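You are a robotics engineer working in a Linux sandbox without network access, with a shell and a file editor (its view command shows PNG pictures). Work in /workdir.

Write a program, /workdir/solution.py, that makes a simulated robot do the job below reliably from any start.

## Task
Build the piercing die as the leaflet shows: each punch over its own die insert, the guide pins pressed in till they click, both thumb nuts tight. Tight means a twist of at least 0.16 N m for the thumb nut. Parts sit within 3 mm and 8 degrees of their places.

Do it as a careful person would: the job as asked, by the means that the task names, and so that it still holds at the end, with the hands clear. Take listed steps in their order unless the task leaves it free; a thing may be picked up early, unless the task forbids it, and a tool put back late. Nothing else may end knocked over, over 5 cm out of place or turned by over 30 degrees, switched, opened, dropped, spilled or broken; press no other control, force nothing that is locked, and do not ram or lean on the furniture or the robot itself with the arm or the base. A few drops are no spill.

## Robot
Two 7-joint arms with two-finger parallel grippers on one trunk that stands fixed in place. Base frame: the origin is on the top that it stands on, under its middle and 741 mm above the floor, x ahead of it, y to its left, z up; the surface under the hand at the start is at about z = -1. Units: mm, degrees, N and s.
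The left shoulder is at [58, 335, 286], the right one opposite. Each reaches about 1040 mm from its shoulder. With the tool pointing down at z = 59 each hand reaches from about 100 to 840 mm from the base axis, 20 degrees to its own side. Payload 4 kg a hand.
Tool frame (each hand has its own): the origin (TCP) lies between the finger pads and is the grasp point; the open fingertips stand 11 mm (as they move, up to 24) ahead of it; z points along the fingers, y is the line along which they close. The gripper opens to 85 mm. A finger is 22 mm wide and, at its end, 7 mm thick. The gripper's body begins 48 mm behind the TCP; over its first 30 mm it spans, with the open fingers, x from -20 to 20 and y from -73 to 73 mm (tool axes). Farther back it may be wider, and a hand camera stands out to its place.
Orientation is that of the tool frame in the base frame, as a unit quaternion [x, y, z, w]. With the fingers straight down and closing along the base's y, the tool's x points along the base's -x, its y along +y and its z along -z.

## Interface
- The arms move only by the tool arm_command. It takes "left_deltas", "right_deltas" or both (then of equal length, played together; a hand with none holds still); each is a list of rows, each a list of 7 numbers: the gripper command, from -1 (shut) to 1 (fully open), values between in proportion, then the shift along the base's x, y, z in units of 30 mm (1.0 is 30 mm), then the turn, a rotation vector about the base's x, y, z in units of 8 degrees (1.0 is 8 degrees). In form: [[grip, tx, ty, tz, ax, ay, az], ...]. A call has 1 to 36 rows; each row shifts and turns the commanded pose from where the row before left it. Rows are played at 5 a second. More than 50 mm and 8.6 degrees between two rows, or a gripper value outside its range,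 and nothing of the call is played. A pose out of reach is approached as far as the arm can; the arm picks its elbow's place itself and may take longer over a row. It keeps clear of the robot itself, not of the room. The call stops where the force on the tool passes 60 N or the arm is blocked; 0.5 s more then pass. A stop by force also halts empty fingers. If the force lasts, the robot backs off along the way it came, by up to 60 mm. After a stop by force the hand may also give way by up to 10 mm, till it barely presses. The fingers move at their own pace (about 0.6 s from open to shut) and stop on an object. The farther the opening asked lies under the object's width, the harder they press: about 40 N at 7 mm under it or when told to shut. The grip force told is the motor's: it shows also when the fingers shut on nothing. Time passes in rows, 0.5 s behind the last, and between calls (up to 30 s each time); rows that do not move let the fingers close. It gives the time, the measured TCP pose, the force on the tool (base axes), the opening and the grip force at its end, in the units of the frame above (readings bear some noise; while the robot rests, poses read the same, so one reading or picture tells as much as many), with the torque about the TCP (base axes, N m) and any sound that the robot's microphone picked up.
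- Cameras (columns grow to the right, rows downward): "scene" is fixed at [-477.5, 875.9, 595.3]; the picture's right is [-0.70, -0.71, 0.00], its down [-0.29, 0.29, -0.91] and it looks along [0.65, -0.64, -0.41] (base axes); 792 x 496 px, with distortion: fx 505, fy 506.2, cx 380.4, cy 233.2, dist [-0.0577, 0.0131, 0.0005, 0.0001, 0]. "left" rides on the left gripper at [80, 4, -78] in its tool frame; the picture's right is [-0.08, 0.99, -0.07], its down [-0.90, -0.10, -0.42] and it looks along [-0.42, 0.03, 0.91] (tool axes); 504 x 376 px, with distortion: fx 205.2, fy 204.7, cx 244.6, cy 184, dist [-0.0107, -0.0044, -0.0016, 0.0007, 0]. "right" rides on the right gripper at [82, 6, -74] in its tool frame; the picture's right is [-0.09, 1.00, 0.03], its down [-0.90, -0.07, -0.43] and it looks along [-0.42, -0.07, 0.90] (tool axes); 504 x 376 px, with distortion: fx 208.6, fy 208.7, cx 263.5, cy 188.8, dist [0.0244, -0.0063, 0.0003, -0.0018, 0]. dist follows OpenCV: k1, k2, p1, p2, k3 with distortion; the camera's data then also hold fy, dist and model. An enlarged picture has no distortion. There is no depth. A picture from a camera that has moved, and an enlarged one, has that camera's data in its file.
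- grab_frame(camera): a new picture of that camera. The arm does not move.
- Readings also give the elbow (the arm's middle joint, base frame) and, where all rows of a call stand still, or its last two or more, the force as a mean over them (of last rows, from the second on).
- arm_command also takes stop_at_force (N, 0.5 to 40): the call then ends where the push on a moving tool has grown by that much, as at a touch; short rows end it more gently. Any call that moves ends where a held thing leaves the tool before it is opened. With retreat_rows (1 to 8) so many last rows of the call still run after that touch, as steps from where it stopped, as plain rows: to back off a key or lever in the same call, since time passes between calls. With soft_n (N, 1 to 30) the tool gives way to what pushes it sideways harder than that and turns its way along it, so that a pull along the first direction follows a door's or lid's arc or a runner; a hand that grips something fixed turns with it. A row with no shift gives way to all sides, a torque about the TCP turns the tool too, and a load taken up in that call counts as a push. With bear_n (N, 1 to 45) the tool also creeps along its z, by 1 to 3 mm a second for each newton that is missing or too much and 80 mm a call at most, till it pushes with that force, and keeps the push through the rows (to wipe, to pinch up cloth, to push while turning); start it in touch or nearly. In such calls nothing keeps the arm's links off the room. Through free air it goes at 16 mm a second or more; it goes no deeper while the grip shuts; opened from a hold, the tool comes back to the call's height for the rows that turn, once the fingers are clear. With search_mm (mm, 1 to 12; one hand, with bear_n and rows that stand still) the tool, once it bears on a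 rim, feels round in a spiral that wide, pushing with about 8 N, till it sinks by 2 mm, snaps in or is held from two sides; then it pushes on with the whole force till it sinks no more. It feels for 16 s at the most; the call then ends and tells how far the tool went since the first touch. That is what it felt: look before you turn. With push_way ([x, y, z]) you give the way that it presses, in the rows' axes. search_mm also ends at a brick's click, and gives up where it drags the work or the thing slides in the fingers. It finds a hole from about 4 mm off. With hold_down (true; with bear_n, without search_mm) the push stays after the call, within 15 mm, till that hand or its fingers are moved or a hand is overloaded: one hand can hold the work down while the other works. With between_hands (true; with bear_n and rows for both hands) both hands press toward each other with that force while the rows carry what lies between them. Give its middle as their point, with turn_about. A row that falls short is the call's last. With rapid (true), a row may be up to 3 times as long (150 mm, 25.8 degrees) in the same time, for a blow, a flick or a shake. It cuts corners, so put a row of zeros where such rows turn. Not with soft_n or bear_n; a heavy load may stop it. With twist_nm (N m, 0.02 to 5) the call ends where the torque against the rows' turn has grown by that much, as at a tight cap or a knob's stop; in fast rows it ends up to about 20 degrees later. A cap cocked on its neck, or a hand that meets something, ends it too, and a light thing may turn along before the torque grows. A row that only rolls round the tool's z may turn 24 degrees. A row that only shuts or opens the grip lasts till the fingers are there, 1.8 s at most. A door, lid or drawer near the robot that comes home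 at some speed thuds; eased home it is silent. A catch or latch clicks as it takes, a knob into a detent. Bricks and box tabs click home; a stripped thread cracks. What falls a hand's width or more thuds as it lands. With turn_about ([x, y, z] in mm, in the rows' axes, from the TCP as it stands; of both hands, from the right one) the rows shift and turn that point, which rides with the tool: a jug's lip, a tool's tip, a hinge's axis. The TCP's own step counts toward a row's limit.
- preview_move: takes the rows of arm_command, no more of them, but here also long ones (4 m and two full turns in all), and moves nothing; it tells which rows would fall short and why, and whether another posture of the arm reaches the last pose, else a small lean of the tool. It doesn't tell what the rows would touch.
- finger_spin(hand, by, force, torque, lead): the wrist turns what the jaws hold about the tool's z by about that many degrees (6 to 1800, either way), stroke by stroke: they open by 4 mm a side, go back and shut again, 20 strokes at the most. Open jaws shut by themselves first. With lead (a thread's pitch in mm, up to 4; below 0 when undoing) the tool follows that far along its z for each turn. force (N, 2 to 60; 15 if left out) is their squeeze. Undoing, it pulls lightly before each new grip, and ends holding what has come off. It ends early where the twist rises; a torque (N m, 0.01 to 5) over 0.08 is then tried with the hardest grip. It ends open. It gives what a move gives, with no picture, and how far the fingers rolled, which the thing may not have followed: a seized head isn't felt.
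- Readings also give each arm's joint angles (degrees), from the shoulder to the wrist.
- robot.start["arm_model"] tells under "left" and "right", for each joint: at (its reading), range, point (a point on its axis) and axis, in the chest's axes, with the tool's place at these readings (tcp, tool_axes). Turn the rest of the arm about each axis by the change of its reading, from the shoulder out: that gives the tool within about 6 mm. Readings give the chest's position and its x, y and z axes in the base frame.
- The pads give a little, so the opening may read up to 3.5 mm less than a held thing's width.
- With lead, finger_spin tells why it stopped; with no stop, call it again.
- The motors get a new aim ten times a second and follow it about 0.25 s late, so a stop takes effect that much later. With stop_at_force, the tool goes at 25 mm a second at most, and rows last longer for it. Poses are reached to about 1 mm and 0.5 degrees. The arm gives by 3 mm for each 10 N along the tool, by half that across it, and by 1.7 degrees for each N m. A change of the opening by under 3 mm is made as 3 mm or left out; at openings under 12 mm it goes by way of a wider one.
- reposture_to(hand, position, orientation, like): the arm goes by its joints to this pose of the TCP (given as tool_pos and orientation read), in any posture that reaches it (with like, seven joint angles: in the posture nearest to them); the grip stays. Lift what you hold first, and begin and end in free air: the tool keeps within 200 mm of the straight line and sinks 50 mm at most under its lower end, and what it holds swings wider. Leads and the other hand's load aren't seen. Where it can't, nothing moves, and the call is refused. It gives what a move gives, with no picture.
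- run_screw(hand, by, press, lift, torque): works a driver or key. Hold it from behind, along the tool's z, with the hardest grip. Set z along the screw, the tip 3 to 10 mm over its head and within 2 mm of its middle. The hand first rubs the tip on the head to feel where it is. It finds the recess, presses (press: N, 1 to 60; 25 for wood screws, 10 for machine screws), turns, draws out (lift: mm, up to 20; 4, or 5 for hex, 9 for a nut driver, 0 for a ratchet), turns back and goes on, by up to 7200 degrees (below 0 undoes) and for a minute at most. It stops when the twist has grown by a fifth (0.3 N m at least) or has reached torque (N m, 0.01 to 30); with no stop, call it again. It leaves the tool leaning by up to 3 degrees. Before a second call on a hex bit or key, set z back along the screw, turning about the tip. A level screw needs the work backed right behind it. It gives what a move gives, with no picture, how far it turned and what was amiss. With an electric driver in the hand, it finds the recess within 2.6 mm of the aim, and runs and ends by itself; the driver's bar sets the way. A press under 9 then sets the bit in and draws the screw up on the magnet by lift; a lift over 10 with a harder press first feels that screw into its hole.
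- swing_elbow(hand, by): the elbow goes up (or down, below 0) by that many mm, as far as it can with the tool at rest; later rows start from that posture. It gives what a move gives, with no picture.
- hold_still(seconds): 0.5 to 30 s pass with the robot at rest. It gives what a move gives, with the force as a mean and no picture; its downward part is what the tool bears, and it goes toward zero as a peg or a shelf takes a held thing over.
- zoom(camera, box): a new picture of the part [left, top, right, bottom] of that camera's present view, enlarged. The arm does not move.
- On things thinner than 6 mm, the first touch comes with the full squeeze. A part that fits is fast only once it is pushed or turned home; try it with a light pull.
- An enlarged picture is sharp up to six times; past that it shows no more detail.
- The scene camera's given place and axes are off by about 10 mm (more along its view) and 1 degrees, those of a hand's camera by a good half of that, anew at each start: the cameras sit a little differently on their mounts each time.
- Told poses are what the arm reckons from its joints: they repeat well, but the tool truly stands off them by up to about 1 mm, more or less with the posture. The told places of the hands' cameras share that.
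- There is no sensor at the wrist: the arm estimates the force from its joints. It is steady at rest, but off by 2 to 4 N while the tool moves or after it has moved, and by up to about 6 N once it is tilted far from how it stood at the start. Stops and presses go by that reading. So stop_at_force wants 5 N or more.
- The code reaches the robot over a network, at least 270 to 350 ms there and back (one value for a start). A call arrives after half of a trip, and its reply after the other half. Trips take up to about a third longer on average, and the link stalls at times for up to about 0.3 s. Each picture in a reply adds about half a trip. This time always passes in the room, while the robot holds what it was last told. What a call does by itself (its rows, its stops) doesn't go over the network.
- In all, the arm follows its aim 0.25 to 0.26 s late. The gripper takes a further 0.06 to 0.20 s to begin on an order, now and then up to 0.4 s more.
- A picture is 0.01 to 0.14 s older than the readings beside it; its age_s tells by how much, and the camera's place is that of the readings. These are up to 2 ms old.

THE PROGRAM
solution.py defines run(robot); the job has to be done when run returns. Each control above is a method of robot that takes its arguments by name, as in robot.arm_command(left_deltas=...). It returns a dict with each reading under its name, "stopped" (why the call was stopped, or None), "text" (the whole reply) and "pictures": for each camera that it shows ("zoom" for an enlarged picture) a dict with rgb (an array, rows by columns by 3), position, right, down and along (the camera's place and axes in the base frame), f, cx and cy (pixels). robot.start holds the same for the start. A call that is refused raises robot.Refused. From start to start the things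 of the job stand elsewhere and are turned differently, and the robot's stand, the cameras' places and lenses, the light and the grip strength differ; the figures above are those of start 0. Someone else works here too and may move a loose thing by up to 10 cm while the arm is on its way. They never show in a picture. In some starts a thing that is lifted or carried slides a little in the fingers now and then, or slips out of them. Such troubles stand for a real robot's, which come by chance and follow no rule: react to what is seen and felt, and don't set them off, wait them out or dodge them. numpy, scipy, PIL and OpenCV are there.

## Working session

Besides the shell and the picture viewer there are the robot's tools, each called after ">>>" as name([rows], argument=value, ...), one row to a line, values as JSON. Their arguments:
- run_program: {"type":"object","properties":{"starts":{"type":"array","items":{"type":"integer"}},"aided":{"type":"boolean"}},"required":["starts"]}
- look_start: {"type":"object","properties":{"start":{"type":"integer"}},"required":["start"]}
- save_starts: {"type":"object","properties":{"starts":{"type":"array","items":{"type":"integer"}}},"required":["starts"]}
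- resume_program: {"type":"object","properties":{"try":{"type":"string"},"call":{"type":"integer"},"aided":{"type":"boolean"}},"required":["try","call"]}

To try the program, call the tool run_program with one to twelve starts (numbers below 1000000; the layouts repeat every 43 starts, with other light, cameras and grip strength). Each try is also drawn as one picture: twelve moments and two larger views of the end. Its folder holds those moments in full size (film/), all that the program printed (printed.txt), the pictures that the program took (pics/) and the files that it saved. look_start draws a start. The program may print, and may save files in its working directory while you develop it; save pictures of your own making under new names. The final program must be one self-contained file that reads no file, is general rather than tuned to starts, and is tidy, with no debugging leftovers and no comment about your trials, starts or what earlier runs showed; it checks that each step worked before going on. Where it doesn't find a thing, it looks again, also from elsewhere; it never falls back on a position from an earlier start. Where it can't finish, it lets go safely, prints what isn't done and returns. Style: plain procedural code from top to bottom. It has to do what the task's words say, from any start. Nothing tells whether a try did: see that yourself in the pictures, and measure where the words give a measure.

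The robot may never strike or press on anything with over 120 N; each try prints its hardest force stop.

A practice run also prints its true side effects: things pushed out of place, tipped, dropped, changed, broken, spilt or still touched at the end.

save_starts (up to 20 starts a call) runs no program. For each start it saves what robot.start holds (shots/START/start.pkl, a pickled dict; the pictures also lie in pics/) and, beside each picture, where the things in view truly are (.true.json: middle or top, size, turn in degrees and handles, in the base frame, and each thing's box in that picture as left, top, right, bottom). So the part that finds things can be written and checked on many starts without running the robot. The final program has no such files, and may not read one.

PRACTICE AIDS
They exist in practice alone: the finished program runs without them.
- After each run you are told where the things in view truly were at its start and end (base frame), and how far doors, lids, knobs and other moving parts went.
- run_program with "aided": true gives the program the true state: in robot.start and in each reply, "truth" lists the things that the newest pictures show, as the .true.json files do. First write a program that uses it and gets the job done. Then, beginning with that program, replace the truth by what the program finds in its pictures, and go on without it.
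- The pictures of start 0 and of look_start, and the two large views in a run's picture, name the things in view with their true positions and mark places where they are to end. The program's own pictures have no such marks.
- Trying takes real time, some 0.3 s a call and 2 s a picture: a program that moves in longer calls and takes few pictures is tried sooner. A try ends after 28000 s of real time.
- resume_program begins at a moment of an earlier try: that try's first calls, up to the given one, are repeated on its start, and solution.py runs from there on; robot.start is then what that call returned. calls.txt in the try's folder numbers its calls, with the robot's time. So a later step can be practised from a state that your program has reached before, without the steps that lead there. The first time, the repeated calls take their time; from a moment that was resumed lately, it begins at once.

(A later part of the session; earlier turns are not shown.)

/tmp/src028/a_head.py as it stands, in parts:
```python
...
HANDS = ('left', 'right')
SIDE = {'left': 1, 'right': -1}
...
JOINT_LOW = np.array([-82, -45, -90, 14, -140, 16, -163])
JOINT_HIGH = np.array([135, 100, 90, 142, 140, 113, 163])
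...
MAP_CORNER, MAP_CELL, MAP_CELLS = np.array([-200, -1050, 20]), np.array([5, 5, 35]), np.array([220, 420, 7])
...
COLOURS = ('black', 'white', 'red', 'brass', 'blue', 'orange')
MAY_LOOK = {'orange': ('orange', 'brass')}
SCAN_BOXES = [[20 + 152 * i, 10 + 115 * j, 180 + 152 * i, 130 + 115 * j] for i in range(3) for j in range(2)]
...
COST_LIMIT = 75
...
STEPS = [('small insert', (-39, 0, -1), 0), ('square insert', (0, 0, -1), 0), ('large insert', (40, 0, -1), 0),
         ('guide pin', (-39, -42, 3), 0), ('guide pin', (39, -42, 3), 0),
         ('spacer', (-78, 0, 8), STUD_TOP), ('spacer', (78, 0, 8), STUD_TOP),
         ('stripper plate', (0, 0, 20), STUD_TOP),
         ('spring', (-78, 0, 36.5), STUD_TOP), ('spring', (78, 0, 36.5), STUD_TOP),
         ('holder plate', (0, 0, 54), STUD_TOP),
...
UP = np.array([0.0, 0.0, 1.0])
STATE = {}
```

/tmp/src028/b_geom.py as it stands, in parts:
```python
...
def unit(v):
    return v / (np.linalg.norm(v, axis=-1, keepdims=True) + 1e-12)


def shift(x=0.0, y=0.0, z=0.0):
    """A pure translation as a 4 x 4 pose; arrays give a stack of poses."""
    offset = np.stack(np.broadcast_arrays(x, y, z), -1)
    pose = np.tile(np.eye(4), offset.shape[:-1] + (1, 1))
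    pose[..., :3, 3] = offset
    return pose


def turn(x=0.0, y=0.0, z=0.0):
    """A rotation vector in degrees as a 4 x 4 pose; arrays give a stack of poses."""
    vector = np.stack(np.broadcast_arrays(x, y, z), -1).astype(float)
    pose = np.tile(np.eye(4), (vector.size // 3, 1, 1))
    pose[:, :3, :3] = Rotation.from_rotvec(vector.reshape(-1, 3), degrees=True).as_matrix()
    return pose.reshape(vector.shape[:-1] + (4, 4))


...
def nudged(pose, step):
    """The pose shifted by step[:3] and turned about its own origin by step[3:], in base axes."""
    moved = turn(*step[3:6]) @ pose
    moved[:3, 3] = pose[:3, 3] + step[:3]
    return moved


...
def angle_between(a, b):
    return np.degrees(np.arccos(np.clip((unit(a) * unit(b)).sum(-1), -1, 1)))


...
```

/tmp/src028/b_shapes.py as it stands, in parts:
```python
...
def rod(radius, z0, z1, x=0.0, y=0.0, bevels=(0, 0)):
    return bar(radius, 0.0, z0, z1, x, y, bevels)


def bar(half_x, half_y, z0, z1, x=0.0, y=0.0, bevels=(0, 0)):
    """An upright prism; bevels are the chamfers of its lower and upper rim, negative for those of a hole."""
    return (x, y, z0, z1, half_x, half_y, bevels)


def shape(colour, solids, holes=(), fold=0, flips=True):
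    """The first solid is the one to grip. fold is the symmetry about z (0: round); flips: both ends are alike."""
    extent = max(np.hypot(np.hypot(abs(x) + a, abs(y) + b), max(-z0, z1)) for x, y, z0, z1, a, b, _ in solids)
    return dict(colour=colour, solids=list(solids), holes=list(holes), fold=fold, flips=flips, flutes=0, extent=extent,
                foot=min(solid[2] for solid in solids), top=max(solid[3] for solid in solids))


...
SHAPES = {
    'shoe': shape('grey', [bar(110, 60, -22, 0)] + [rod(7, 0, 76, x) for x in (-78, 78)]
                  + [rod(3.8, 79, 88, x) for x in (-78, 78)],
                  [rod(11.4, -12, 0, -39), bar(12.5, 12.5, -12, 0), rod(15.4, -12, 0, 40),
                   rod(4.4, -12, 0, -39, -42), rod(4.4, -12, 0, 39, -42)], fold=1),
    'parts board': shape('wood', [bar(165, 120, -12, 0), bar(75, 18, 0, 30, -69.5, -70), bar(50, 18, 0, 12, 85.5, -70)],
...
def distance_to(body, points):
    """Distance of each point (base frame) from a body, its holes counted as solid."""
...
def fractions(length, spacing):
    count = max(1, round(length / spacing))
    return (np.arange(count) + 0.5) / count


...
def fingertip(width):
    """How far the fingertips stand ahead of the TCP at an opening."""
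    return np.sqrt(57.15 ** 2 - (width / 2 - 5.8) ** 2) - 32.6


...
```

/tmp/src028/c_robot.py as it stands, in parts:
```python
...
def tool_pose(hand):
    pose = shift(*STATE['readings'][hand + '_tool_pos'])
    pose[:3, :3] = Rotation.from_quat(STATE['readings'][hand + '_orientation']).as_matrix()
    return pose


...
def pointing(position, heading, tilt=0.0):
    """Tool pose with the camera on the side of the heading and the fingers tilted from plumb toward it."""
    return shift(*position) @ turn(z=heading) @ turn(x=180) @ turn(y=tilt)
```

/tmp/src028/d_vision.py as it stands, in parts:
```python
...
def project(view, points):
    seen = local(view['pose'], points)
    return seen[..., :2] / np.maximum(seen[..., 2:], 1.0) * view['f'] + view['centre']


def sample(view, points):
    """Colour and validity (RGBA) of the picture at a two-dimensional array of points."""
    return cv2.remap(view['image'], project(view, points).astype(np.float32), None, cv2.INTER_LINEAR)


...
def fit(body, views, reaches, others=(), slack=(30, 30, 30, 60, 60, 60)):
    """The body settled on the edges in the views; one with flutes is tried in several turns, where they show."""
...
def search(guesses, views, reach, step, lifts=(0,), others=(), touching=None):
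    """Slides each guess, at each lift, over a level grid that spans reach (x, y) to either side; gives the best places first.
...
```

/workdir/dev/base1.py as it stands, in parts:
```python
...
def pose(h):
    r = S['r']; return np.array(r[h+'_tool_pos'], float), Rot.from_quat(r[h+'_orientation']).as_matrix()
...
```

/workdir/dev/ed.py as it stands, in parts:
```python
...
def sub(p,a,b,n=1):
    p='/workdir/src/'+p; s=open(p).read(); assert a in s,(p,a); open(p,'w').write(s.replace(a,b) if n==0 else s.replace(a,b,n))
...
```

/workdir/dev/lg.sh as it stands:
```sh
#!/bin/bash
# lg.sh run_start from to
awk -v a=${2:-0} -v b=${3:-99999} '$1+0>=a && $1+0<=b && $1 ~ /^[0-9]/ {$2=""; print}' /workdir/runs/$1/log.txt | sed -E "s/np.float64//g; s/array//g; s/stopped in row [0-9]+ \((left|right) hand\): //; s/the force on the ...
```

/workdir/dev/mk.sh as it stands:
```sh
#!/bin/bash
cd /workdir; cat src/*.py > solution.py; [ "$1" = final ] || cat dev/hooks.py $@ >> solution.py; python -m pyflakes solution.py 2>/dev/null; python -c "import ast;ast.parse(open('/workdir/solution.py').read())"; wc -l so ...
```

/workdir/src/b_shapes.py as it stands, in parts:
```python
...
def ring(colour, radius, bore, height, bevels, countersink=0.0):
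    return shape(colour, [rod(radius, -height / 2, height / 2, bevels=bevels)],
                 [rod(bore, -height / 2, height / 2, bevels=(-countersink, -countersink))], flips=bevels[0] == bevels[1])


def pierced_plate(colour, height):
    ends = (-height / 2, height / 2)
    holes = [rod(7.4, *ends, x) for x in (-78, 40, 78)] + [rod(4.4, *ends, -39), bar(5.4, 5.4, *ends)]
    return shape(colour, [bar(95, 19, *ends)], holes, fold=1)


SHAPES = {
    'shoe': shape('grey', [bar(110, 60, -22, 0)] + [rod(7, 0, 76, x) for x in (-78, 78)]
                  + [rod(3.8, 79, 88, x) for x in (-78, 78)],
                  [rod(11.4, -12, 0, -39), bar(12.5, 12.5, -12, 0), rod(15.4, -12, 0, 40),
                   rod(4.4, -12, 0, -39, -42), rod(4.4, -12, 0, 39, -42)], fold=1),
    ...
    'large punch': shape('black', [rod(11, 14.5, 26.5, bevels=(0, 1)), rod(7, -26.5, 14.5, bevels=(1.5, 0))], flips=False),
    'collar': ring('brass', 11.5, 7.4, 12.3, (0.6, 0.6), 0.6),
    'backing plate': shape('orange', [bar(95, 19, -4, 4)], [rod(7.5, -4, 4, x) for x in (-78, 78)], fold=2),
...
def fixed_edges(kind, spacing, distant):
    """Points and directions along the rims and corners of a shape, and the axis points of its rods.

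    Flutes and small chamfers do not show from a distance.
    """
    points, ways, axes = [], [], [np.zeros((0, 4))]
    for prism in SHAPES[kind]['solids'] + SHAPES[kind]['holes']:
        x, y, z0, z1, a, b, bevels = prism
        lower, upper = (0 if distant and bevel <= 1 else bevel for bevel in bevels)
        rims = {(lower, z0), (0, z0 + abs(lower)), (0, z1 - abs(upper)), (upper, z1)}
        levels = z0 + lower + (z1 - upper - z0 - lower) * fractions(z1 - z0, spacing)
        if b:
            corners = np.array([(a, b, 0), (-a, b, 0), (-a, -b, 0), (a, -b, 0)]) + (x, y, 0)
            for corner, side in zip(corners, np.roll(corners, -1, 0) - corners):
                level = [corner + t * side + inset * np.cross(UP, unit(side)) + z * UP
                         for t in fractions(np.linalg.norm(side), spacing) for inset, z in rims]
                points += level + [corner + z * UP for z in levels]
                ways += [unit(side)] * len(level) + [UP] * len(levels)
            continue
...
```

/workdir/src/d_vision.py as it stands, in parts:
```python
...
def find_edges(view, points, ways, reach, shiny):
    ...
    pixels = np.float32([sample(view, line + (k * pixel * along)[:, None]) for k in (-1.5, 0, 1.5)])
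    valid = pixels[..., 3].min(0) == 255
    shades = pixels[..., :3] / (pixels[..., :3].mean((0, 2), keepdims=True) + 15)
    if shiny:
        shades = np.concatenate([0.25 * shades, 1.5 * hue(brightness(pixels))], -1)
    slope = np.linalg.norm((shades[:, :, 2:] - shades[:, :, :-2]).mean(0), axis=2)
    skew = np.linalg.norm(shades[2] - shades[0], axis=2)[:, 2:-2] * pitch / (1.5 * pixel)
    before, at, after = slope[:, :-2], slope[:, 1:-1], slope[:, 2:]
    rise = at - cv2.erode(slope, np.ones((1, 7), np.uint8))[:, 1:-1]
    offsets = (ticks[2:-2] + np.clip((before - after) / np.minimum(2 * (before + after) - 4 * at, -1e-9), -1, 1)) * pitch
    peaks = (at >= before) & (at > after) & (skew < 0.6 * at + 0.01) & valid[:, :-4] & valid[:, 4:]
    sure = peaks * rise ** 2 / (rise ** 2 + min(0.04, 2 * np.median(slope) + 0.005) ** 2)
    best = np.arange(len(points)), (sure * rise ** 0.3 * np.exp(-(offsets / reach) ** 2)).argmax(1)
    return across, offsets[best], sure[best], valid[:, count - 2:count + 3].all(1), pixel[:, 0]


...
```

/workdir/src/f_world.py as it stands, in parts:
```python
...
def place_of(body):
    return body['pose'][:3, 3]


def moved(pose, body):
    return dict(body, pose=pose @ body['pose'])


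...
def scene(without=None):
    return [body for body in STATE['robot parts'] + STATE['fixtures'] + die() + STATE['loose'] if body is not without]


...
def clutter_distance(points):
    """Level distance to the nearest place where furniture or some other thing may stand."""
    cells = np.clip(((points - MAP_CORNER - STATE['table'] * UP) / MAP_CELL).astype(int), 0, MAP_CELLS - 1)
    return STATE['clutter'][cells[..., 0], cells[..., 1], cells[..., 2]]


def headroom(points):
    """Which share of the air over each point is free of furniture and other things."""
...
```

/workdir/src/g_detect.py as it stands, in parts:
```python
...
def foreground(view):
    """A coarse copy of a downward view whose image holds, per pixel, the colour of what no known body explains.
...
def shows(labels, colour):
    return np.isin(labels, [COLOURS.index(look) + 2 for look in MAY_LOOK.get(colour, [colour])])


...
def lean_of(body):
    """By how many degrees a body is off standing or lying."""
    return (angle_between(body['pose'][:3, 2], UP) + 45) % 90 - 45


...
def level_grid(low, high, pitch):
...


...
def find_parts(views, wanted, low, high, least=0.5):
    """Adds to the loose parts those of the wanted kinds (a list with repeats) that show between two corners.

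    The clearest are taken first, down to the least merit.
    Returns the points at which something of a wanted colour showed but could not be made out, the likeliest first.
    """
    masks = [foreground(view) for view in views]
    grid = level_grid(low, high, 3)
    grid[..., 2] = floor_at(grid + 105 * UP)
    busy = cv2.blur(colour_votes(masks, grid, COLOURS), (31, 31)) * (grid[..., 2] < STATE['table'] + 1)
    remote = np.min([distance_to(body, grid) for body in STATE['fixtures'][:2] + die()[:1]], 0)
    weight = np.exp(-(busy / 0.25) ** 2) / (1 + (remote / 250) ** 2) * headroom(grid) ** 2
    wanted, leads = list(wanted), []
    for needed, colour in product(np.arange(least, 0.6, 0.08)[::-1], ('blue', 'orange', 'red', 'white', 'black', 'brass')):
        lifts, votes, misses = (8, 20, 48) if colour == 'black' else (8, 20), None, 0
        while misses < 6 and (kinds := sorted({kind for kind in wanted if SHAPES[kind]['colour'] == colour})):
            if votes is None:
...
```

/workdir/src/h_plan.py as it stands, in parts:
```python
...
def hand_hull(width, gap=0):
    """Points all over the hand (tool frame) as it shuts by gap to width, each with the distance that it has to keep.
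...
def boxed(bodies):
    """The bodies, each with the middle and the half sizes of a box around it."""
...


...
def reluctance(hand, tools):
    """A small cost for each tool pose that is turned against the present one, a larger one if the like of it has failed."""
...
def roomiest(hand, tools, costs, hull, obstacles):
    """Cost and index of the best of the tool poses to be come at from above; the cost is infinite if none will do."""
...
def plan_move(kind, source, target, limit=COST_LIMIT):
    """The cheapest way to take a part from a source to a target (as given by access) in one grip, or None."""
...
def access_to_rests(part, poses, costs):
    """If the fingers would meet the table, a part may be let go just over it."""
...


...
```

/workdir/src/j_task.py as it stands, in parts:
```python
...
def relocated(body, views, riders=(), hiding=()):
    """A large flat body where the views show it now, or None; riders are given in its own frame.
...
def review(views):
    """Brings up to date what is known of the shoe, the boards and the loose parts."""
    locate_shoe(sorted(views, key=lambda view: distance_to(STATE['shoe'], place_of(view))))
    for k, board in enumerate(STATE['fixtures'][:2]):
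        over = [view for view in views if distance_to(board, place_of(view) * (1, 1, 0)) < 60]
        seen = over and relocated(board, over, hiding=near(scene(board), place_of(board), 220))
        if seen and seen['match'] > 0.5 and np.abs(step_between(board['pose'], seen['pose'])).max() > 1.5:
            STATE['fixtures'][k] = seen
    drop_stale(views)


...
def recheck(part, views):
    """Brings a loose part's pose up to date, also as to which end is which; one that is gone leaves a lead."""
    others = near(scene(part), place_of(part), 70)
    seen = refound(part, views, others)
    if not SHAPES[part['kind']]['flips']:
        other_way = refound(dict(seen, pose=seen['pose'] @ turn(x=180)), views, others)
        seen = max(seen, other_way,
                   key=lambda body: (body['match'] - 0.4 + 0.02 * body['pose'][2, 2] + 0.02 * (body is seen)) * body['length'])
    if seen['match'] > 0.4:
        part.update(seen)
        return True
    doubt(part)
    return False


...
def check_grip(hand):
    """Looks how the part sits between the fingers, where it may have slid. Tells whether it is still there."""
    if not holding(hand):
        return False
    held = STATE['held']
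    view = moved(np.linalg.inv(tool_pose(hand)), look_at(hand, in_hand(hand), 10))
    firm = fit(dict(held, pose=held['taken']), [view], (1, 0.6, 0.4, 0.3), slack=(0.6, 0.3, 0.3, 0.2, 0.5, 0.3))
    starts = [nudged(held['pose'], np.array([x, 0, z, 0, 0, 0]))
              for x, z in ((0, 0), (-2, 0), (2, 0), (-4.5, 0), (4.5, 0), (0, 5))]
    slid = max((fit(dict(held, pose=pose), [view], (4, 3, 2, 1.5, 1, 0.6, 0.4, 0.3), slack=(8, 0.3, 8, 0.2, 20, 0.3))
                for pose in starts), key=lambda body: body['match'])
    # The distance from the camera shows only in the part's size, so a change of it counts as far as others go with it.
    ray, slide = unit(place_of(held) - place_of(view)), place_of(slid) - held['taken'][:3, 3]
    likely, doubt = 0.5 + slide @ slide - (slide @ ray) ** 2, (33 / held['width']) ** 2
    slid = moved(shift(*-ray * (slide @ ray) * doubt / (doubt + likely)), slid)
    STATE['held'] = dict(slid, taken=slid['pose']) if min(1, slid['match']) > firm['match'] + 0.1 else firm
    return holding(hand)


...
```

```bash
cd /workdir/dev; cat /tmp/t8.txt; W=200 ./lg.sh 030_start27 | head -70; grep "travel" ../runs/030_start27/log.txt | grep -v True | head
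```

```text
028_start27 5/43s missing ['collar'] new [] gone [] low [('thumb nut', 0.6), ('spring', 0.59)]
   review dropped 0 [True, True, True, True]
028_start29 1/17s missing [] new [] gone [] low []
   review dropped 0 [True, True, True, True]
028_start28 1/19s missing [] new [] gone [] low []
   review dropped 0 [True, True, True, True]
024_start20 1/19s missing [] new [] gone [] low []
   review dropped 0 [True, True, True, True]
021_start5 1/16s missing [] new [] gone [] low []
   review dropped 0 [True, True, True, True]
021_start7 1/15s missing [] new [] gone [] low []
   review dropped 0 [True, True, True, True]
1460 > do_step (collar (78 0 65.2) 89)
1460 > seek
1486 locate_shoe (v1480 v1471 v1463) -> True <shoe [234.8 24.2 11.5 h-168.4] m0.79/2613>
1486 find_parts (v1463 v1471 v1480) (collar) (131.0 -180.5) (491.0 259.5) 0.5 -> () missing ['collar']
1511 locate_shoe (v1505 v1497 v1489) -> False <shoe [234.8 24.2 11.5 h-168.4] m0.79/2613>
1511 find_parts (v1489 v1497 v1505) (collar) (55.2 145.0) (415.2 585.0) 0.5 -> ([289.2 328. 21.1]) missing ['collar']
1608 locate_shoe (v1570 v1545 v1553 v1562) -> True <shoe [235.5 23.9 11.7 h-168.4] m0.81/6022> cpu1
1608 find_parts (v1513 v1521 v1529 v1537) (collar) (20 -696.1) (680 683.9) -> ([389. 665.9 9.9] [215. 332.9 21.1]) missing ['collar']
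1620 . arm {saf12} [268.9 665.4 231.6] F [0.8 1.4 1.7] w 30.8
1630 . arm {saf12} [369.4 596.3 231.8] F [-1.2 0.3 0.5] w 30.8
1637 locate_shoe (v1631 v1621 v1611) -> False <shoe [235.5 23.9 11.7 h-168.4] m0.81/6022>
1637 find_parts (v1611 v1621 v1631) (collar) (209.0 445.9) (569.0 885.9) 0.5 -> ([500. 499.9 9.9] [338. 505.9 9.9]) missing ['collar']
1640 . arm {saf12} [194.1 402.9 231.7] F [0.2 1.0 0.8] w 30.8
1663 locate_shoe (v1657 v1649 v1641) -> True <shoe [235.4 22.4 11.6 h-168.3] m0.88/181>
1663 find_parts (v1641 v1649 v1657) (collar) (35.0 112.9) (395.0 552.9) 0.5 -> () missing ['collar']
1888 locate_shoe (v1777 v1769 v1785 v1802) -> True <shoe [235.3 23.8 11.2 h-168.4] m0.75/12129> cpu2
1888 find_parts (v1665 v1673 v1681 v1689) (collar) (-123.7 -696.2) (680 683.8) -> () missing []
1888 < seek -> None cpu42
1888 > set_aside <collar [-6.0 -394.3 -3.9 h-0.9] m0.74/736> fn 36.2
1888 access_to_spot <collar [-6.0 -394.3 -3.9 h-0.9] m0.74/736> fn 36.2 -> None cpu5
1888 < set_aside -> False cpu5
1888 > fit_part <collar [-6.0 -394.3 -3.9 h-0.9] m0.74/736> (collar (78 0 65.2) 89) fn
1890 . arm {saf12} [-9.8 -401.4 59.4] F [1.9 -1.2 1.1] w 30.5
1892 recheck (v1892) -> True <collar [-7.0 -394.3 -2.8 t0.3 h-0.9] m0.93/232>
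1894 . arm {saf8} [-10.9 -401.6 19.6] F [3.2 -0.2 0.3] w 35.6
1895 recheck (v1892 v1895) -> True <collar [-6.8 -394.2 -3.0 t0.3 h-120.5] m0.95/463>
1898 < pick_up -> <plan right c36.8 w23 gap12 grip[6.8 -0.0 22.1 t142.0 h-0.0] target[158.9 8.0 76.3 h-3.2]>
1899 REFUSED reposture_to it found no way there; nothing moved
1902 . arm {saf12} [167.2 6.8 154.1] F [0.8 -1.9 0.1] w 22.4
1903 check_grip right -> True <collar [7.4 0.2 23.0 t142.1 h-0.0] m0.92/171>
1904 shoe v1904 True <shoe [235.8 24.8 12.0 h-168.2] m0.74/363>
1905 . arm {saf12} [167.6 7.9 135.9] F [0.0 0.2 0.1] w 22.4
1906 check_grip right -> True <collar [7.2 -0.0 22.9 t142.1 h-0.0] m0.93/171>
1907 shoe v1907 True <shoe [235.8 24.6 12.0 h-168.4] m0.73/254>
1909 . arm {saf9} [167.8 8.2 100.9] F [0.7 -0.9 3.3] w 22.4
1912 shoe v1912 True <shoe [235.5 23.7 11.1 h-168.9] m0.68/363>
1913 seen_in_place (collar (78 0 65.2) 89) 1.2 -> <collar [78.0 0.1 65.9 t1.7 h0.0] m0.69/178>
1913 < fit_part -> True cpu2
1913 END cpu 53 MB 252 built 16
```

```bash
cd /workdir; dev/mk.sh final; python -m pyflakes solution.py 2>&1 | head; awk 'length>122 {print FILENAME": "FNR": "length": "$0}' src/*.py; python - <<'E'
import re,ast
s=open('/workdir/solution.py').read(); t=ast.parse(s)
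names=[n.name for n in t.body if isinstance(n,ast.FunctionDef)]+[x.id for n in t.body if isinstance(n,ast.Assign) for tg in n.targets for x in ast.walk(tg) if isinstance(x,ast.Name)]
for n in names:
    if len(re.findall(r'\b'+n+r'\b',s))<2: print('unused',n)
G=set(names)
for f in t.body:
    if isinstance(f,ast.FunctionDef):
        st={x.id for x in ast.walk(f) if isinstance(x,ast.Name) and isinstance(x.ctx,ast.Store)}|{a.arg for x in ast.walk(f) if isinstance(x,ast.arguments) for a in x.args}
        ld={x.id for x in ast.walk(f) if isinstance(x,ast.Name) and isinstance(x.ctx,ast.Load)}
        if st&G: print('shadows',f.name,st&G)
        if st-ld-{'_'}: print('unused local',f.name,st-ld-{'_'})
E
```

```text
1922 solution.py
python3.13: No module named pyflakes
src/b_shapes.py: 55: 137:     'square punch': shape('black', [bar(9, 9, 14.5, 26.5, bevels=(0, 1)), bar(5, 5, -26.5, 14.5, bevels=(1.5, 0))], fold=4, flips=False),
src/b_shapes.py: 56: 123:     'large punch': shape('black', [rod(11, 14.5, 26.5, bevels=(0, 1)), rod(7, -26.5, 14.5, bevels=(1.5, 0))], flips=False),
src/b_shapes.py: 59: 124:     'thumb nut': dict(shape('black', [rod(14.55, -3, 7), rod(9, -7, -3)], [rod(4.1, -7, 7, bevels=(-0.8, 0))], flips=False),
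src/d_vision.py: 173: 126:     """Slides each guess, at each lift, over a level grid that spans reach (x, y) to either side; gives the best places first.
src/d_vision.py: 193: 127:                 score[k] += maps.take(((layer[:, None] * (2 * half + 1) + i) * (2 * half + 1))[:, :, None] + j[:, None]).sum(0)
src/g_detect.py: 14: 124:     """Per pixel, which surface should show (0 table, 1 board, 2 rack, from 3 on the die's), and whether a body hides it."""
src/g_detect.py: 17: 124:     prisms = [(body, prism) for body in scene() for prism in SHAPES[body['kind']]['solids'] + SHAPES[body['kind']]['holes']]
src/g_detect.py: 132: 133:     doubts = sum(np.linalg.norm(place_of(other) - place_of(body)) < 6 for other in STATE['doubted'] if other['kind'] == body['kind'])
src/g_detect.py: 133: 128:     return (body['match'] * min(1, body['length'] / 120) - looks - hovering - buried - 0.3 * (1 - headroom(place_of(body))) ** 2
src/g_detect.py: 166: 126:     masks, grid = [foreground(view) for view in views], level_grid(MAP_CORNER, MAP_CORNER + MAP_CELL * MAP_CELLS, MAP_CELL[0])
src/g_detect.py: 178: 123:         STATE['clutter'][..., level] = MAP_CELL[0] * np.minimum(100, cv2.distanceTransform(np.uint8(free), cv2.DIST_L2, 3))
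src/g_detect.py: 194: 123:     for needed, colour in product(np.arange(least, 0.6, 0.08)[::-1], ('blue', 'orange', 'red', 'white', 'black', 'brass')):
src/h_plan.py: 25: 123:     return [(body, (points.max(0) + points.min(0)) / 2, np.ptp(points, axis=0) / 2) for body, points in zip(bodies, skins)]
src/h_plan.py: 53: 129:     slack = np.minimum(joints * (SIDE[hand], 1, 1, 1, 1, 1, 1) - JOINT_LOW, JOINT_HIGH - joints * (SIDE[hand], 1, 1, 1, 1, 1, 1))
src/h_plan.py: 66: 124:     """A small cost for each tool pose that is turned against the present one, a larger one if the like of it has failed."""
src/h_plan.py: 101: 128:     leans = (12, 25) if 'plate' in kind else (12, 25, 38, 52, 65, 78, 90) + (105, 120, 135, 150, 165, 180) * (not form['flips'])
src/h_plan.py: 107: 125:     found = [(cost + 0.3 * (6.5 - sink + abs(aside) + 12 - gap), width, gap, pose @ shift(aside, 0, sink - fingertip(width)))
src/h_plan.py: 134: 124:         cost, index = roomiest(hand, poses @ grip, costs + reluctance(hand, poses @ grip), hand_hull(width, gap), obstacles)
src/h_plan.py: 210: 129:         plan = poses and plan_move(part['kind'], access_to_rests(part, poses, costs), here, min(lowest, COST_LIMIT + max(costs)))
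src/h_plan.py: 223: 129:     tools = [pointing((rear - back, aside, low + 3 + 0.19 * abs(tilt)), heading, tilt) for back, aside, heading, tilt in options]
src/i_move.py: 76: 125:         tools = shift(x + ahead, y, STATE['table'] + z) @ turn(z=headings) @ pointing((0, 0, 0), 0, tilt) @ shift(-80, 0, 78)
src/i_move.py: 168: 135:     return list((Counter(kind for kind, _, _ in STEPS) - Counter(part['kind'] for part in STATE['loose'] + STATE['built'])).elements())
src/j_task.py: 85: 127:                    key=lambda body: (body['match'] - 0.4 + 0.02 * body['pose'][2, 2] + 0.02 * (body is seen)) * body['length'])
src/j_task.py: 138: 125:     STATE['held'] = dict(kind=part['kind'], width=plan['width'], pose=nudged(nominal, offset), taken=nudged(nominal, offset))
src/j_task.py: 372: 123:     return held['match'] > 0.4 and np.linalg.norm(place_of(held)[:2]) < 1.8 and angle_between(held['pose'][:3, 2], -UP) < 3
src/j_task.py: 451: 126:         STATE['cameras'][hand] = dict(told=told, mount=told, scale=1.0, f=picture['f'], centre=(picture['cx'], picture['cy']))
unused run
shadows nudged {'moved'}
shadows joints_for {'swing'}
shadows fixed_edges {'lower'}
shadows find_edges {'rise'}
shadows shows {'look'}
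shadows grips {'spin'}
shadows review {'over'}
shadows check_grip {'doubt'}
```

```bash
cd /workdir; awk 'length>120 && length<=122 {print FILENAME": "FNR": "length": "$0}' src/*.py
```

```text
src/b_shapes.py: 23: 121:                  [rod(bore, -height / 2, height / 2, bevels=(-countersink, -countersink))], flips=bevels[0] == bevels[1])
src/b_shapes.py: 54: 122:     'small punch': shape('black', [rod(8, 14.5, 26.5, bevels=(0, 1)), rod(4, -26.5, 14.5, bevels=(1.5, 0))], flips=False),
src/d_vision.py: 97: 121:     offsets = (ticks[2:-2] + np.clip((before - after) / np.minimum(2 * (before + after) - 4 * at, -1e-9), -1, 1)) * pitch
src/d_vision.py: 158: 122:     pixels = sample(view, centre + np.stack([*np.meshgrid(ticks, ticks, indexing='ij'), np.zeros((len(ticks),) * 2)], -1))
src/g_detect.py: 100: 121:     return dict(body, pose=nudged(body['pose'], np.r_[0, 0, 0, lean_of(body) * unit(np.cross(body['pose'][:3, 2], UP))]))
src/h_plan.py: 173: 121:     room = np.min([distance_to(body, grid + 14 * UP) for body in scene(part) if SHAPES[body['kind']]['colour'] != 'wood']
src/h_plan.py: 190: 121:     """The poses in which a part can rest on a spot, and the cost from each to the seat, if need be by way of another."""
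src/i_move.py: 24: 121:     """Takes the tool through free air to the goal, unless it loses its load; the other arm first gets out of the way."""
src/i_move.py: 62: 121:     pixels = np.clip(project(dict(camera, pose=tool_pose(hand) @ camera['mount']), points.reshape(-1, 3)), 0, (504, 376))
src/i_move.py: 97: 122:     fits = [fit(guess, views, (8, 6, 4, 3, 2, 1.5), slack=slack) for guess in search(guesses, views, reach, 6, lifts)[:3]]
src/j_task.py: 299: 121:     (cost, index), hand = min((roomiest(hand, shift(z=-4) @ tools, reluctance(hand, tools) + 4 * (hand != STATE['busy']),
src/j_task.py: 408: 121:     """Keeps at one step of the leaflet until its part is in place; whatever else lies on the shoe is taken off first."""
src/j_task.py: 443: 122:     STATE.update(robot=robot, readings=dict(robot.start), grip=dict.fromkeys(HANDS, 85), cameras={}, busy=None, held=None,
```

```bash
cd /workdir/dev; cat > /tmp/e.py <<'E'
exec(open('/workdir/dev/ed.py').read())
sub('b_geom.py','''    moved = turn(*step[3:6]) @ pose
    moved[:3, 3] = pose[:3, 3] + step[:3]
    return moved''','''    result = turn(*step[3:6]) @ pose
    result[:3, 3] = pose[:3, 3] + step[:3]
    return result''')
sub('b_geom.py','swing','bearing',0)
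sub('b_shapes.py','''    return shape(colour, [rod(radius, -height / 2, height / 2, bevels=bevels)],
                 [rod(bore, -height / 2, height / 2, bevels=(-countersink, -countersink))], flips=bevels[0] == bevels[1])
''','''    ends = (-height / 2, height / 2)
    return shape(colour, [rod(radius, *ends, bevels=bevels)], [rod(bore, *ends, bevels=(-countersink, -countersink))],
                 flips=bevels[0] == bevels[1])


def punch(head, shank, square=False):
    return shape('black', [bar(head, head * square, 14.5, 26.5, bevels=(0, 1)),
                           bar(shank, shank * square, -26.5, 14.5, bevels=(1.5, 0))], fold=4 * square, flips=False)
''')
s=open('/workdir/src/b_shapes.py').read()
a=s.index("    'small punch':"); b=s.index("    'collar':")
open('/workdir/src/b_shapes.py','w').write(s[:a]+"    'small punch': punch(8, 4),\n    'square punch': punch(9, 5, square=True),\n    'large punch': punch(11, 7),\n"+s[b:])
sub('b_shapes.py','''[rod(4.1, -7, 7, bevels=(-0.8, 0))], flips=False),
                      flutes=18),''','''[rod(4.1, -7, 7, bevels=(-0.8, 0))],
                            flips=False), flutes=18),''')
sub('b_shapes.py','''        lower, upper = (0 if distant and bevel <= 1 else bevel for bevel in bevels)
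        rims = {(lower, z0), (0, z0 + abs(lower)), (0, z1 - abs(upper)), (upper, z1)}
        levels = z0 + lower + (z1 - upper - z0 - lower) * fractions(z1 - z0, spacing)''','''        under, upper = (0 if distant and bevel <= 1 else bevel for bevel in bevels)
        rims = {(under, z0), (0, z0 + abs(under)), (0, z1 - abs(upper)), (upper, z1)}
        levels = z0 + under + (z1 - upper - z0 - under) * fractions(z1 - z0, spacing)''')
sub('d_vision.py','''    rise = at - cv2.erode(slope, np.ones((1, 7), np.uint8))[:, 1:-1]
    offsets = (ticks[2:-2] + np.clip((before - after) / np.minimum(2 * (before + after) - 4 * at, -1e-9), -1, 1)) * pitch
''','''    excess = at - cv2.erode(slope, np.ones((1, 7), np.uint8))[:, 1:-1]
    vertex = np.clip((before - after) / np.minimum(2 * (before + after) - 4 * at, -1e-9), -1, 1)
    offsets = (ticks[2:-2] + vertex) * pitch
''')
sub('d_vision.py','peaks * rise ** 2 / (rise ** 2 +','peaks * excess ** 2 / (excess ** 2 +')
sub('d_vision.py','sure * rise ** 0.3','sure * excess ** 0.3')
sub('d_vision.py','''    pixels = sample(view, centre + np.stack([*np.meshgrid(ticks, ticks, indexing='ij'), np.zeros((len(ticks),) * 2)], -1))
''','''    xs, ys = np.meshgrid(ticks, ticks, indexing='ij')
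    pixels = sample(view, centre + np.stack([xs, ys, 0 * xs], -1))
''')
sub('d_vision.py','''    """Slides each guess, at each lift, over a level grid that spans reach (x, y) to either side; gives the best places first.

    With touching,''','''    """Slides each guess, at each lift, over a level grid that spans reach (x, y) to either side.

    Gives the best places first. With touching,''')
sub('d_vision.py','''                score[k] += maps.take(((layer[:, None] * (2 * half + 1) + i) * (2 * half + 1))[:, :, None] + j[:, None]).sum(0)
''','''                row = (layer[:, None] * (2 * half + 1) + i) * (2 * half + 1)
                score[k] += maps.take(row[:, :, None] + j[:, None]).sum(0)
''')
sub('g_detect.py','''"""Per pixel, which surface should show (0 table, 1 board, 2 rack, from 3 on the die's), and whether a body hides it."""''','''"""Per pixel, which surface should show (0 table, 1 board, 2 rack, from 3 on the die's) and if a body hides it."""''')
sub('g_detect.py','''    prisms = [(body, prism) for body in scene() for prism in SHAPES[body['kind']]['solids'] + SHAPES[body['kind']]['holes']]
''','''    prisms = [(body, prism) for body in scene() for role in ('solids', 'holes') for prism in SHAPES[body['kind']][role]]
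''')
sub('g_detect.py','COLOURS.index(look) + 2 for look in','COLOURS.index(name) + 2 for name in')
sub('g_detect.py','''    return dict(body, pose=nudged(body['pose'], np.r_[0, 0, 0, lean_of(body) * unit(np.cross(body['pose'][:3, 2], UP))]))
''','''    axis = unit(np.cross(body['pose'][:3, 2], UP))
    return dict(body, pose=nudged(body['pose'], np.r_[0, 0, 0, lean_of(body) * axis]))
''')
sub('g_detect.py','''    doubts = sum(np.linalg.norm(place_of(other) - place_of(body)) < 6 for other in STATE['doubted'] if other['kind'] == body['kind'])
    return (body['match'] * min(1, body['length'] / 120) - looks - hovering - buried - 0.3 * (1 - headroom(place_of(body))) ** 2
''','''    covered = 0.3 * (1 - headroom(place_of(body))) ** 2
    doubts = sum(np.linalg.norm(place_of(other) - place_of(body)) < 6
                 for other in STATE['doubted'] if other['kind'] == body['kind'])
    return (body['match'] * min(1, body['length'] / 120) - looks - hovering - buried - covered
''')
sub('g_detect.py','''    masks, grid = [foreground(view) for view in views], level_grid(MAP_CORNER, MAP_CORNER + MAP_CELL * MAP_CELLS, MAP_CELL[0])
''','''    masks = [foreground(view) for view in views]
    grid = level_grid(MAP_CORNER, MAP_CORNER + MAP_CELL * MAP_CELLS, MAP_CELL[0])
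''')
sub('g_detect.py','''        STATE['clutter'][..., level] = MAP_CELL[0] * np.minimum(100, cv2.distanceTransform(np.uint8(free), cv2.DIST_L2, 3))
''','''        cells = np.minimum(100, cv2.distanceTransform(np.uint8(free), cv2.DIST_L2, 3))
        STATE['clutter'][..., level] = MAP_CELL[0] * cells
''')
sub('g_detect.py','''    for needed, colour in product(np.arange(least, 0.6, 0.08)[::-1], ('blue', 'orange', 'red', 'white', 'black', 'brass')):
''','''    for needed, colour in product(np.arange(least, 0.6, 0.08)[::-1], SEARCH_ORDER):
''')
sub('a_head.py','''MAY_LOOK =''','''SEARCH_ORDER = ('blue', 'orange', 'red', 'white', 'black', 'brass')
MAY_LOOK =''')
sub('h_plan.py','''    return [(body, (points.max(0) + points.min(0)) / 2, np.ptp(points, axis=0) / 2) for body, points in zip(bodies, skins)]
''','''    return [(body, (points.max(0) + points.min(0)) / 2, np.ptp(points, axis=0) / 2)
            for body, points in zip(bodies, skins)]
''')
sub('h_plan.py','''    slack = np.minimum(joints * (SIDE[hand], 1, 1, 1, 1, 1, 1) - JOINT_LOW, JOINT_HIGH - joints * (SIDE[hand], 1, 1, 1, 1, 1, 1))
''','''    mirrored = joints * (SIDE[hand], 1, 1, 1, 1, 1, 1)
    slack = np.minimum(mirrored - JOINT_LOW, JOINT_HIGH - mirrored)
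''')
sub('h_plan.py','A small cost for each tool pose that is turned against the present one, a larger one if the like of it has failed.','A small cost for each tool pose that is turned against the present one, a larger one if its like has failed.')
sub('h_plan.py','''    leans = (12, 25) if 'plate' in kind else (12, 25, 38, 52, 65, 78, 90) + (105, 120, 135, 150, 165, 180) * (not form['flips'])
''','''    overturning = () if form['flips'] else (105, 120, 135, 150, 165, 180)
    leans = (12, 25) if 'plate' in kind else (12, 25, 38, 52, 65, 78, 90) + overturning
''')
sub('h_plan.py','''    found = [(cost + 0.3 * (6.5 - sink + abs(aside) + 12 - gap), width, gap, pose @ shift(aside, 0, sink - fingertip(width)))
''','''    found = [(cost + 0.3 * (6.5 - sink + abs(aside) + 12 - gap), width, gap,
              pose @ shift(aside, 0, sink - fingertip(width)))
''')
sub('h_plan.py','''        cost, index = roomiest(hand, poses @ grip, costs + reluctance(hand, poses @ grip), hand_hull(width, gap), obstacles)
''','''        tools = poses @ grip
        cost, index = roomiest(hand, tools, costs + reluctance(hand, tools), hand_hull(width, gap), obstacles)
''')
sub('h_plan.py','''    room = np.min([distance_to(body, grid + 14 * UP) for body in scene(part) if SHAPES[body['kind']]['colour'] != 'wood']
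                  + [clutter_distance(grid)], 0)
''','''    things = [body for body in scene(part) if SHAPES[body['kind']]['colour'] != 'wood']
    room = np.min([distance_to(body, grid + 14 * UP) for body in things] + [clutter_distance(grid)], 0)
''')
sub('h_plan.py','and the cost from each to the seat, if need be by way of another.','and the cost from each to the seat, maybe by way of another.')
sub('h_plan.py','''        plan = poses and plan_move(part['kind'], access_to_rests(part, poses, costs), here, min(lowest, COST_LIMIT + max(costs)))
''','''        plan = poses and plan_move(part['kind'], access_to_rests(part, poses, costs), here,
                                   min(lowest, COST_LIMIT + max(costs)))
''')
sub('h_plan.py','''heading, tilt) for back, aside, heading, tilt in options]
''','''heading, tilt)
             for back, aside, heading, tilt in options]
''')
sub('i_move.py','Takes the tool through free air to the goal, unless it loses its load; the other arm first gets out of the way.','Takes the tool through free air to the goal, unless it loses its load; the other arm first makes way.')
sub('i_move.py','''    pixels = np.clip(project(dict(camera, pose=tool_pose(hand) @ camera['mount']), points.reshape(-1, 3)), 0, (504, 376))
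''','''    pixels = project(dict(camera, pose=tool_pose(hand) @ camera['mount']), points.reshape(-1, 3)).clip(0, (504, 376))
''')
sub('i_move.py','''        tools = shift(x + ahead, y, STATE['table'] + z) @ turn(z=headings) @ pointing((0, 0, 0), 0, tilt) @ shift(-80, 0, 78)
''','''        tools = pointing((x + ahead, y, STATE['table'] + z), headings, tilt) @ shift(-80, 0, 78)
''')
sub('i_move.py','''    fits = [fit(guess, views, (8, 6, 4, 3, 2, 1.5), slack=slack) for guess in search(guesses, views, reach, 6, lifts)[:3]]
''','''    fits = [fit(guess, views, (8, 6, 4, 3, 2, 1.5), slack=slack)
            for guess in search(guesses, views, reach, 6, lifts)[:3]]
''')
sub('i_move.py','''    return list((Counter(kind for kind, _, _ in STEPS) - Counter(part['kind'] for part in STATE['loose'] + STATE['built'])).elements())
''','''    known = Counter(part['kind'] for part in STATE['loose'] + STATE['built'])
    return list((Counter(kind for kind, _, _ in STEPS) - known).elements())
''')
sub('j_task.py','''        over = [view for view in views if distance_to(board, place_of(view) * (1, 1, 0)) < 60]
        seen = over and relocated(board, over, hiding''','''        above = [view for view in views if distance_to(board, place_of(view) * (1, 1, 0)) < 60]
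        seen = above and relocated(board, above, hiding''')
sub('j_task.py','''        seen = max(seen, other_way,
                   key=lambda body: (body['match'] - 0.4 + 0.02 * body['pose'][2, 2] + 0.02 * (body is seen)) * body['length'])
''','''        seen = max(seen, other_way, key=lambda body: body['length'] * (
            body['match'] - 0.4 + 0.02 * body['pose'][2, 2] + 0.02 * (body is seen)))
''')
sub('j_task.py','''    STATE['held'] = dict(kind=part['kind'], width=plan['width'], pose=nudged(nominal, offset), taken=nudged(nominal, offset))
''','''    taken = nudged(nominal, offset)
    STATE['held'] = dict(kind=part['kind'], width=plan['width'], pose=taken, taken=taken)
''')
sub('j_task.py','''    likely, doubt = 0.5 + slide @ slide - (slide @ ray) ** 2, (33 / held['width']) ** 2
    slid = moved(shift(*-ray * (slide @ ray) * doubt / (doubt + likely)), slid)
''','''    likely, noise = 0.5 + slide @ slide - (slide @ ray) ** 2, (33 / held['width']) ** 2
    slid = moved(shift(*-ray * (slide @ ray) * noise / (noise + likely)), slid)
''')
sub('j_task.py','''    (cost, index), hand = min((roomiest(hand, shift(z=-4) @ tools, reluctance(hand, tools) + 4 * (hand != STATE['busy']),
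                                        hand_hull(0), boxed(scene())), hand) for hand in HANDS)
''','''    costs = {hand: reluctance(hand, tools) + 4 * (hand != STATE['busy']) for hand in HANDS}
    (cost, index), hand = min((roomiest(hand, shift(z=-4) @ tools, costs[hand], hand_hull(0), boxed(scene())), hand)
                              for hand in HANDS)
''')
sub('j_task.py','''    return held['match'] > 0.4 and np.linalg.norm(place_of(held)[:2]) < 1.8 and angle_between(held['pose'][:3, 2], -UP) < 3
''','''    return (held['match'] > 0.4 and np.linalg.norm(place_of(held)[:2]) < 1.8
            and angle_between(held['pose'][:3, 2], -UP) < 3)
''')
sub('j_task.py','Keeps at one step of the leaflet until its part is in place; whatever else lies on the shoe is taken off first.','Keeps at one step of the leaflet until its part is in place; anything else on the shoe is taken off first.')
sub('j_task.py','''    STATE.update(robot=robot, readings=dict(robot.start), grip=dict.fromkeys(HANDS, 85), cameras={}, busy=None, held=None,
                 clicks=0, table=0.0, shoe=None, fixtures=[], loose=[], built=[], leads=[], doubted=[],
                 failed={hand: [] for hand in HANDS}, clutter=np.full(MAP_CELLS, np.inf))
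''','''    STATE.update(robot=robot, readings=dict(robot.start), grip=dict.fromkeys(HANDS, 85), cameras={}, busy=None,
                 held=None, clicks=0, table=0.0, shoe=None, fixtures=[], loose=[], built=[], leads=[], doubted=[],
                 unfound=0, failed={hand: [] for hand in HANDS}, clutter=np.full(MAP_CELLS, np.inf))
''')
sub('j_task.py','''scale=1.0, f=picture['f'], centre=(picture['cx'], picture['cy']))
''','''scale=1.0, f=picture['f'],
                                      centre=(picture['cx'], picture['cy']))
''')
E
python /tmp/e.py; cd ..; awk 'length>120 {print FILENAME": "FNR": "length": "$0}' src/*.py; cd dev; python fake.py | tail -1; python - <<'E'
import glob
A={};B={}
for f in sorted(glob.glob('/workdir/src/*.py')): exec(open(f).read(),A)
for f in sorted(glob.glob('/tmp/src028/*.py')): exec(open(f).read(),B)
print(A['SHAPES']==B['SHAPES'])
E
python t8.py 028_start29; ./mk.sh
```

```text
The die is built.
True
028_start29 1/16s missing [] new [] gone [] low []
   review dropped 0 [True, True, True, True]
2019 solution.py
```

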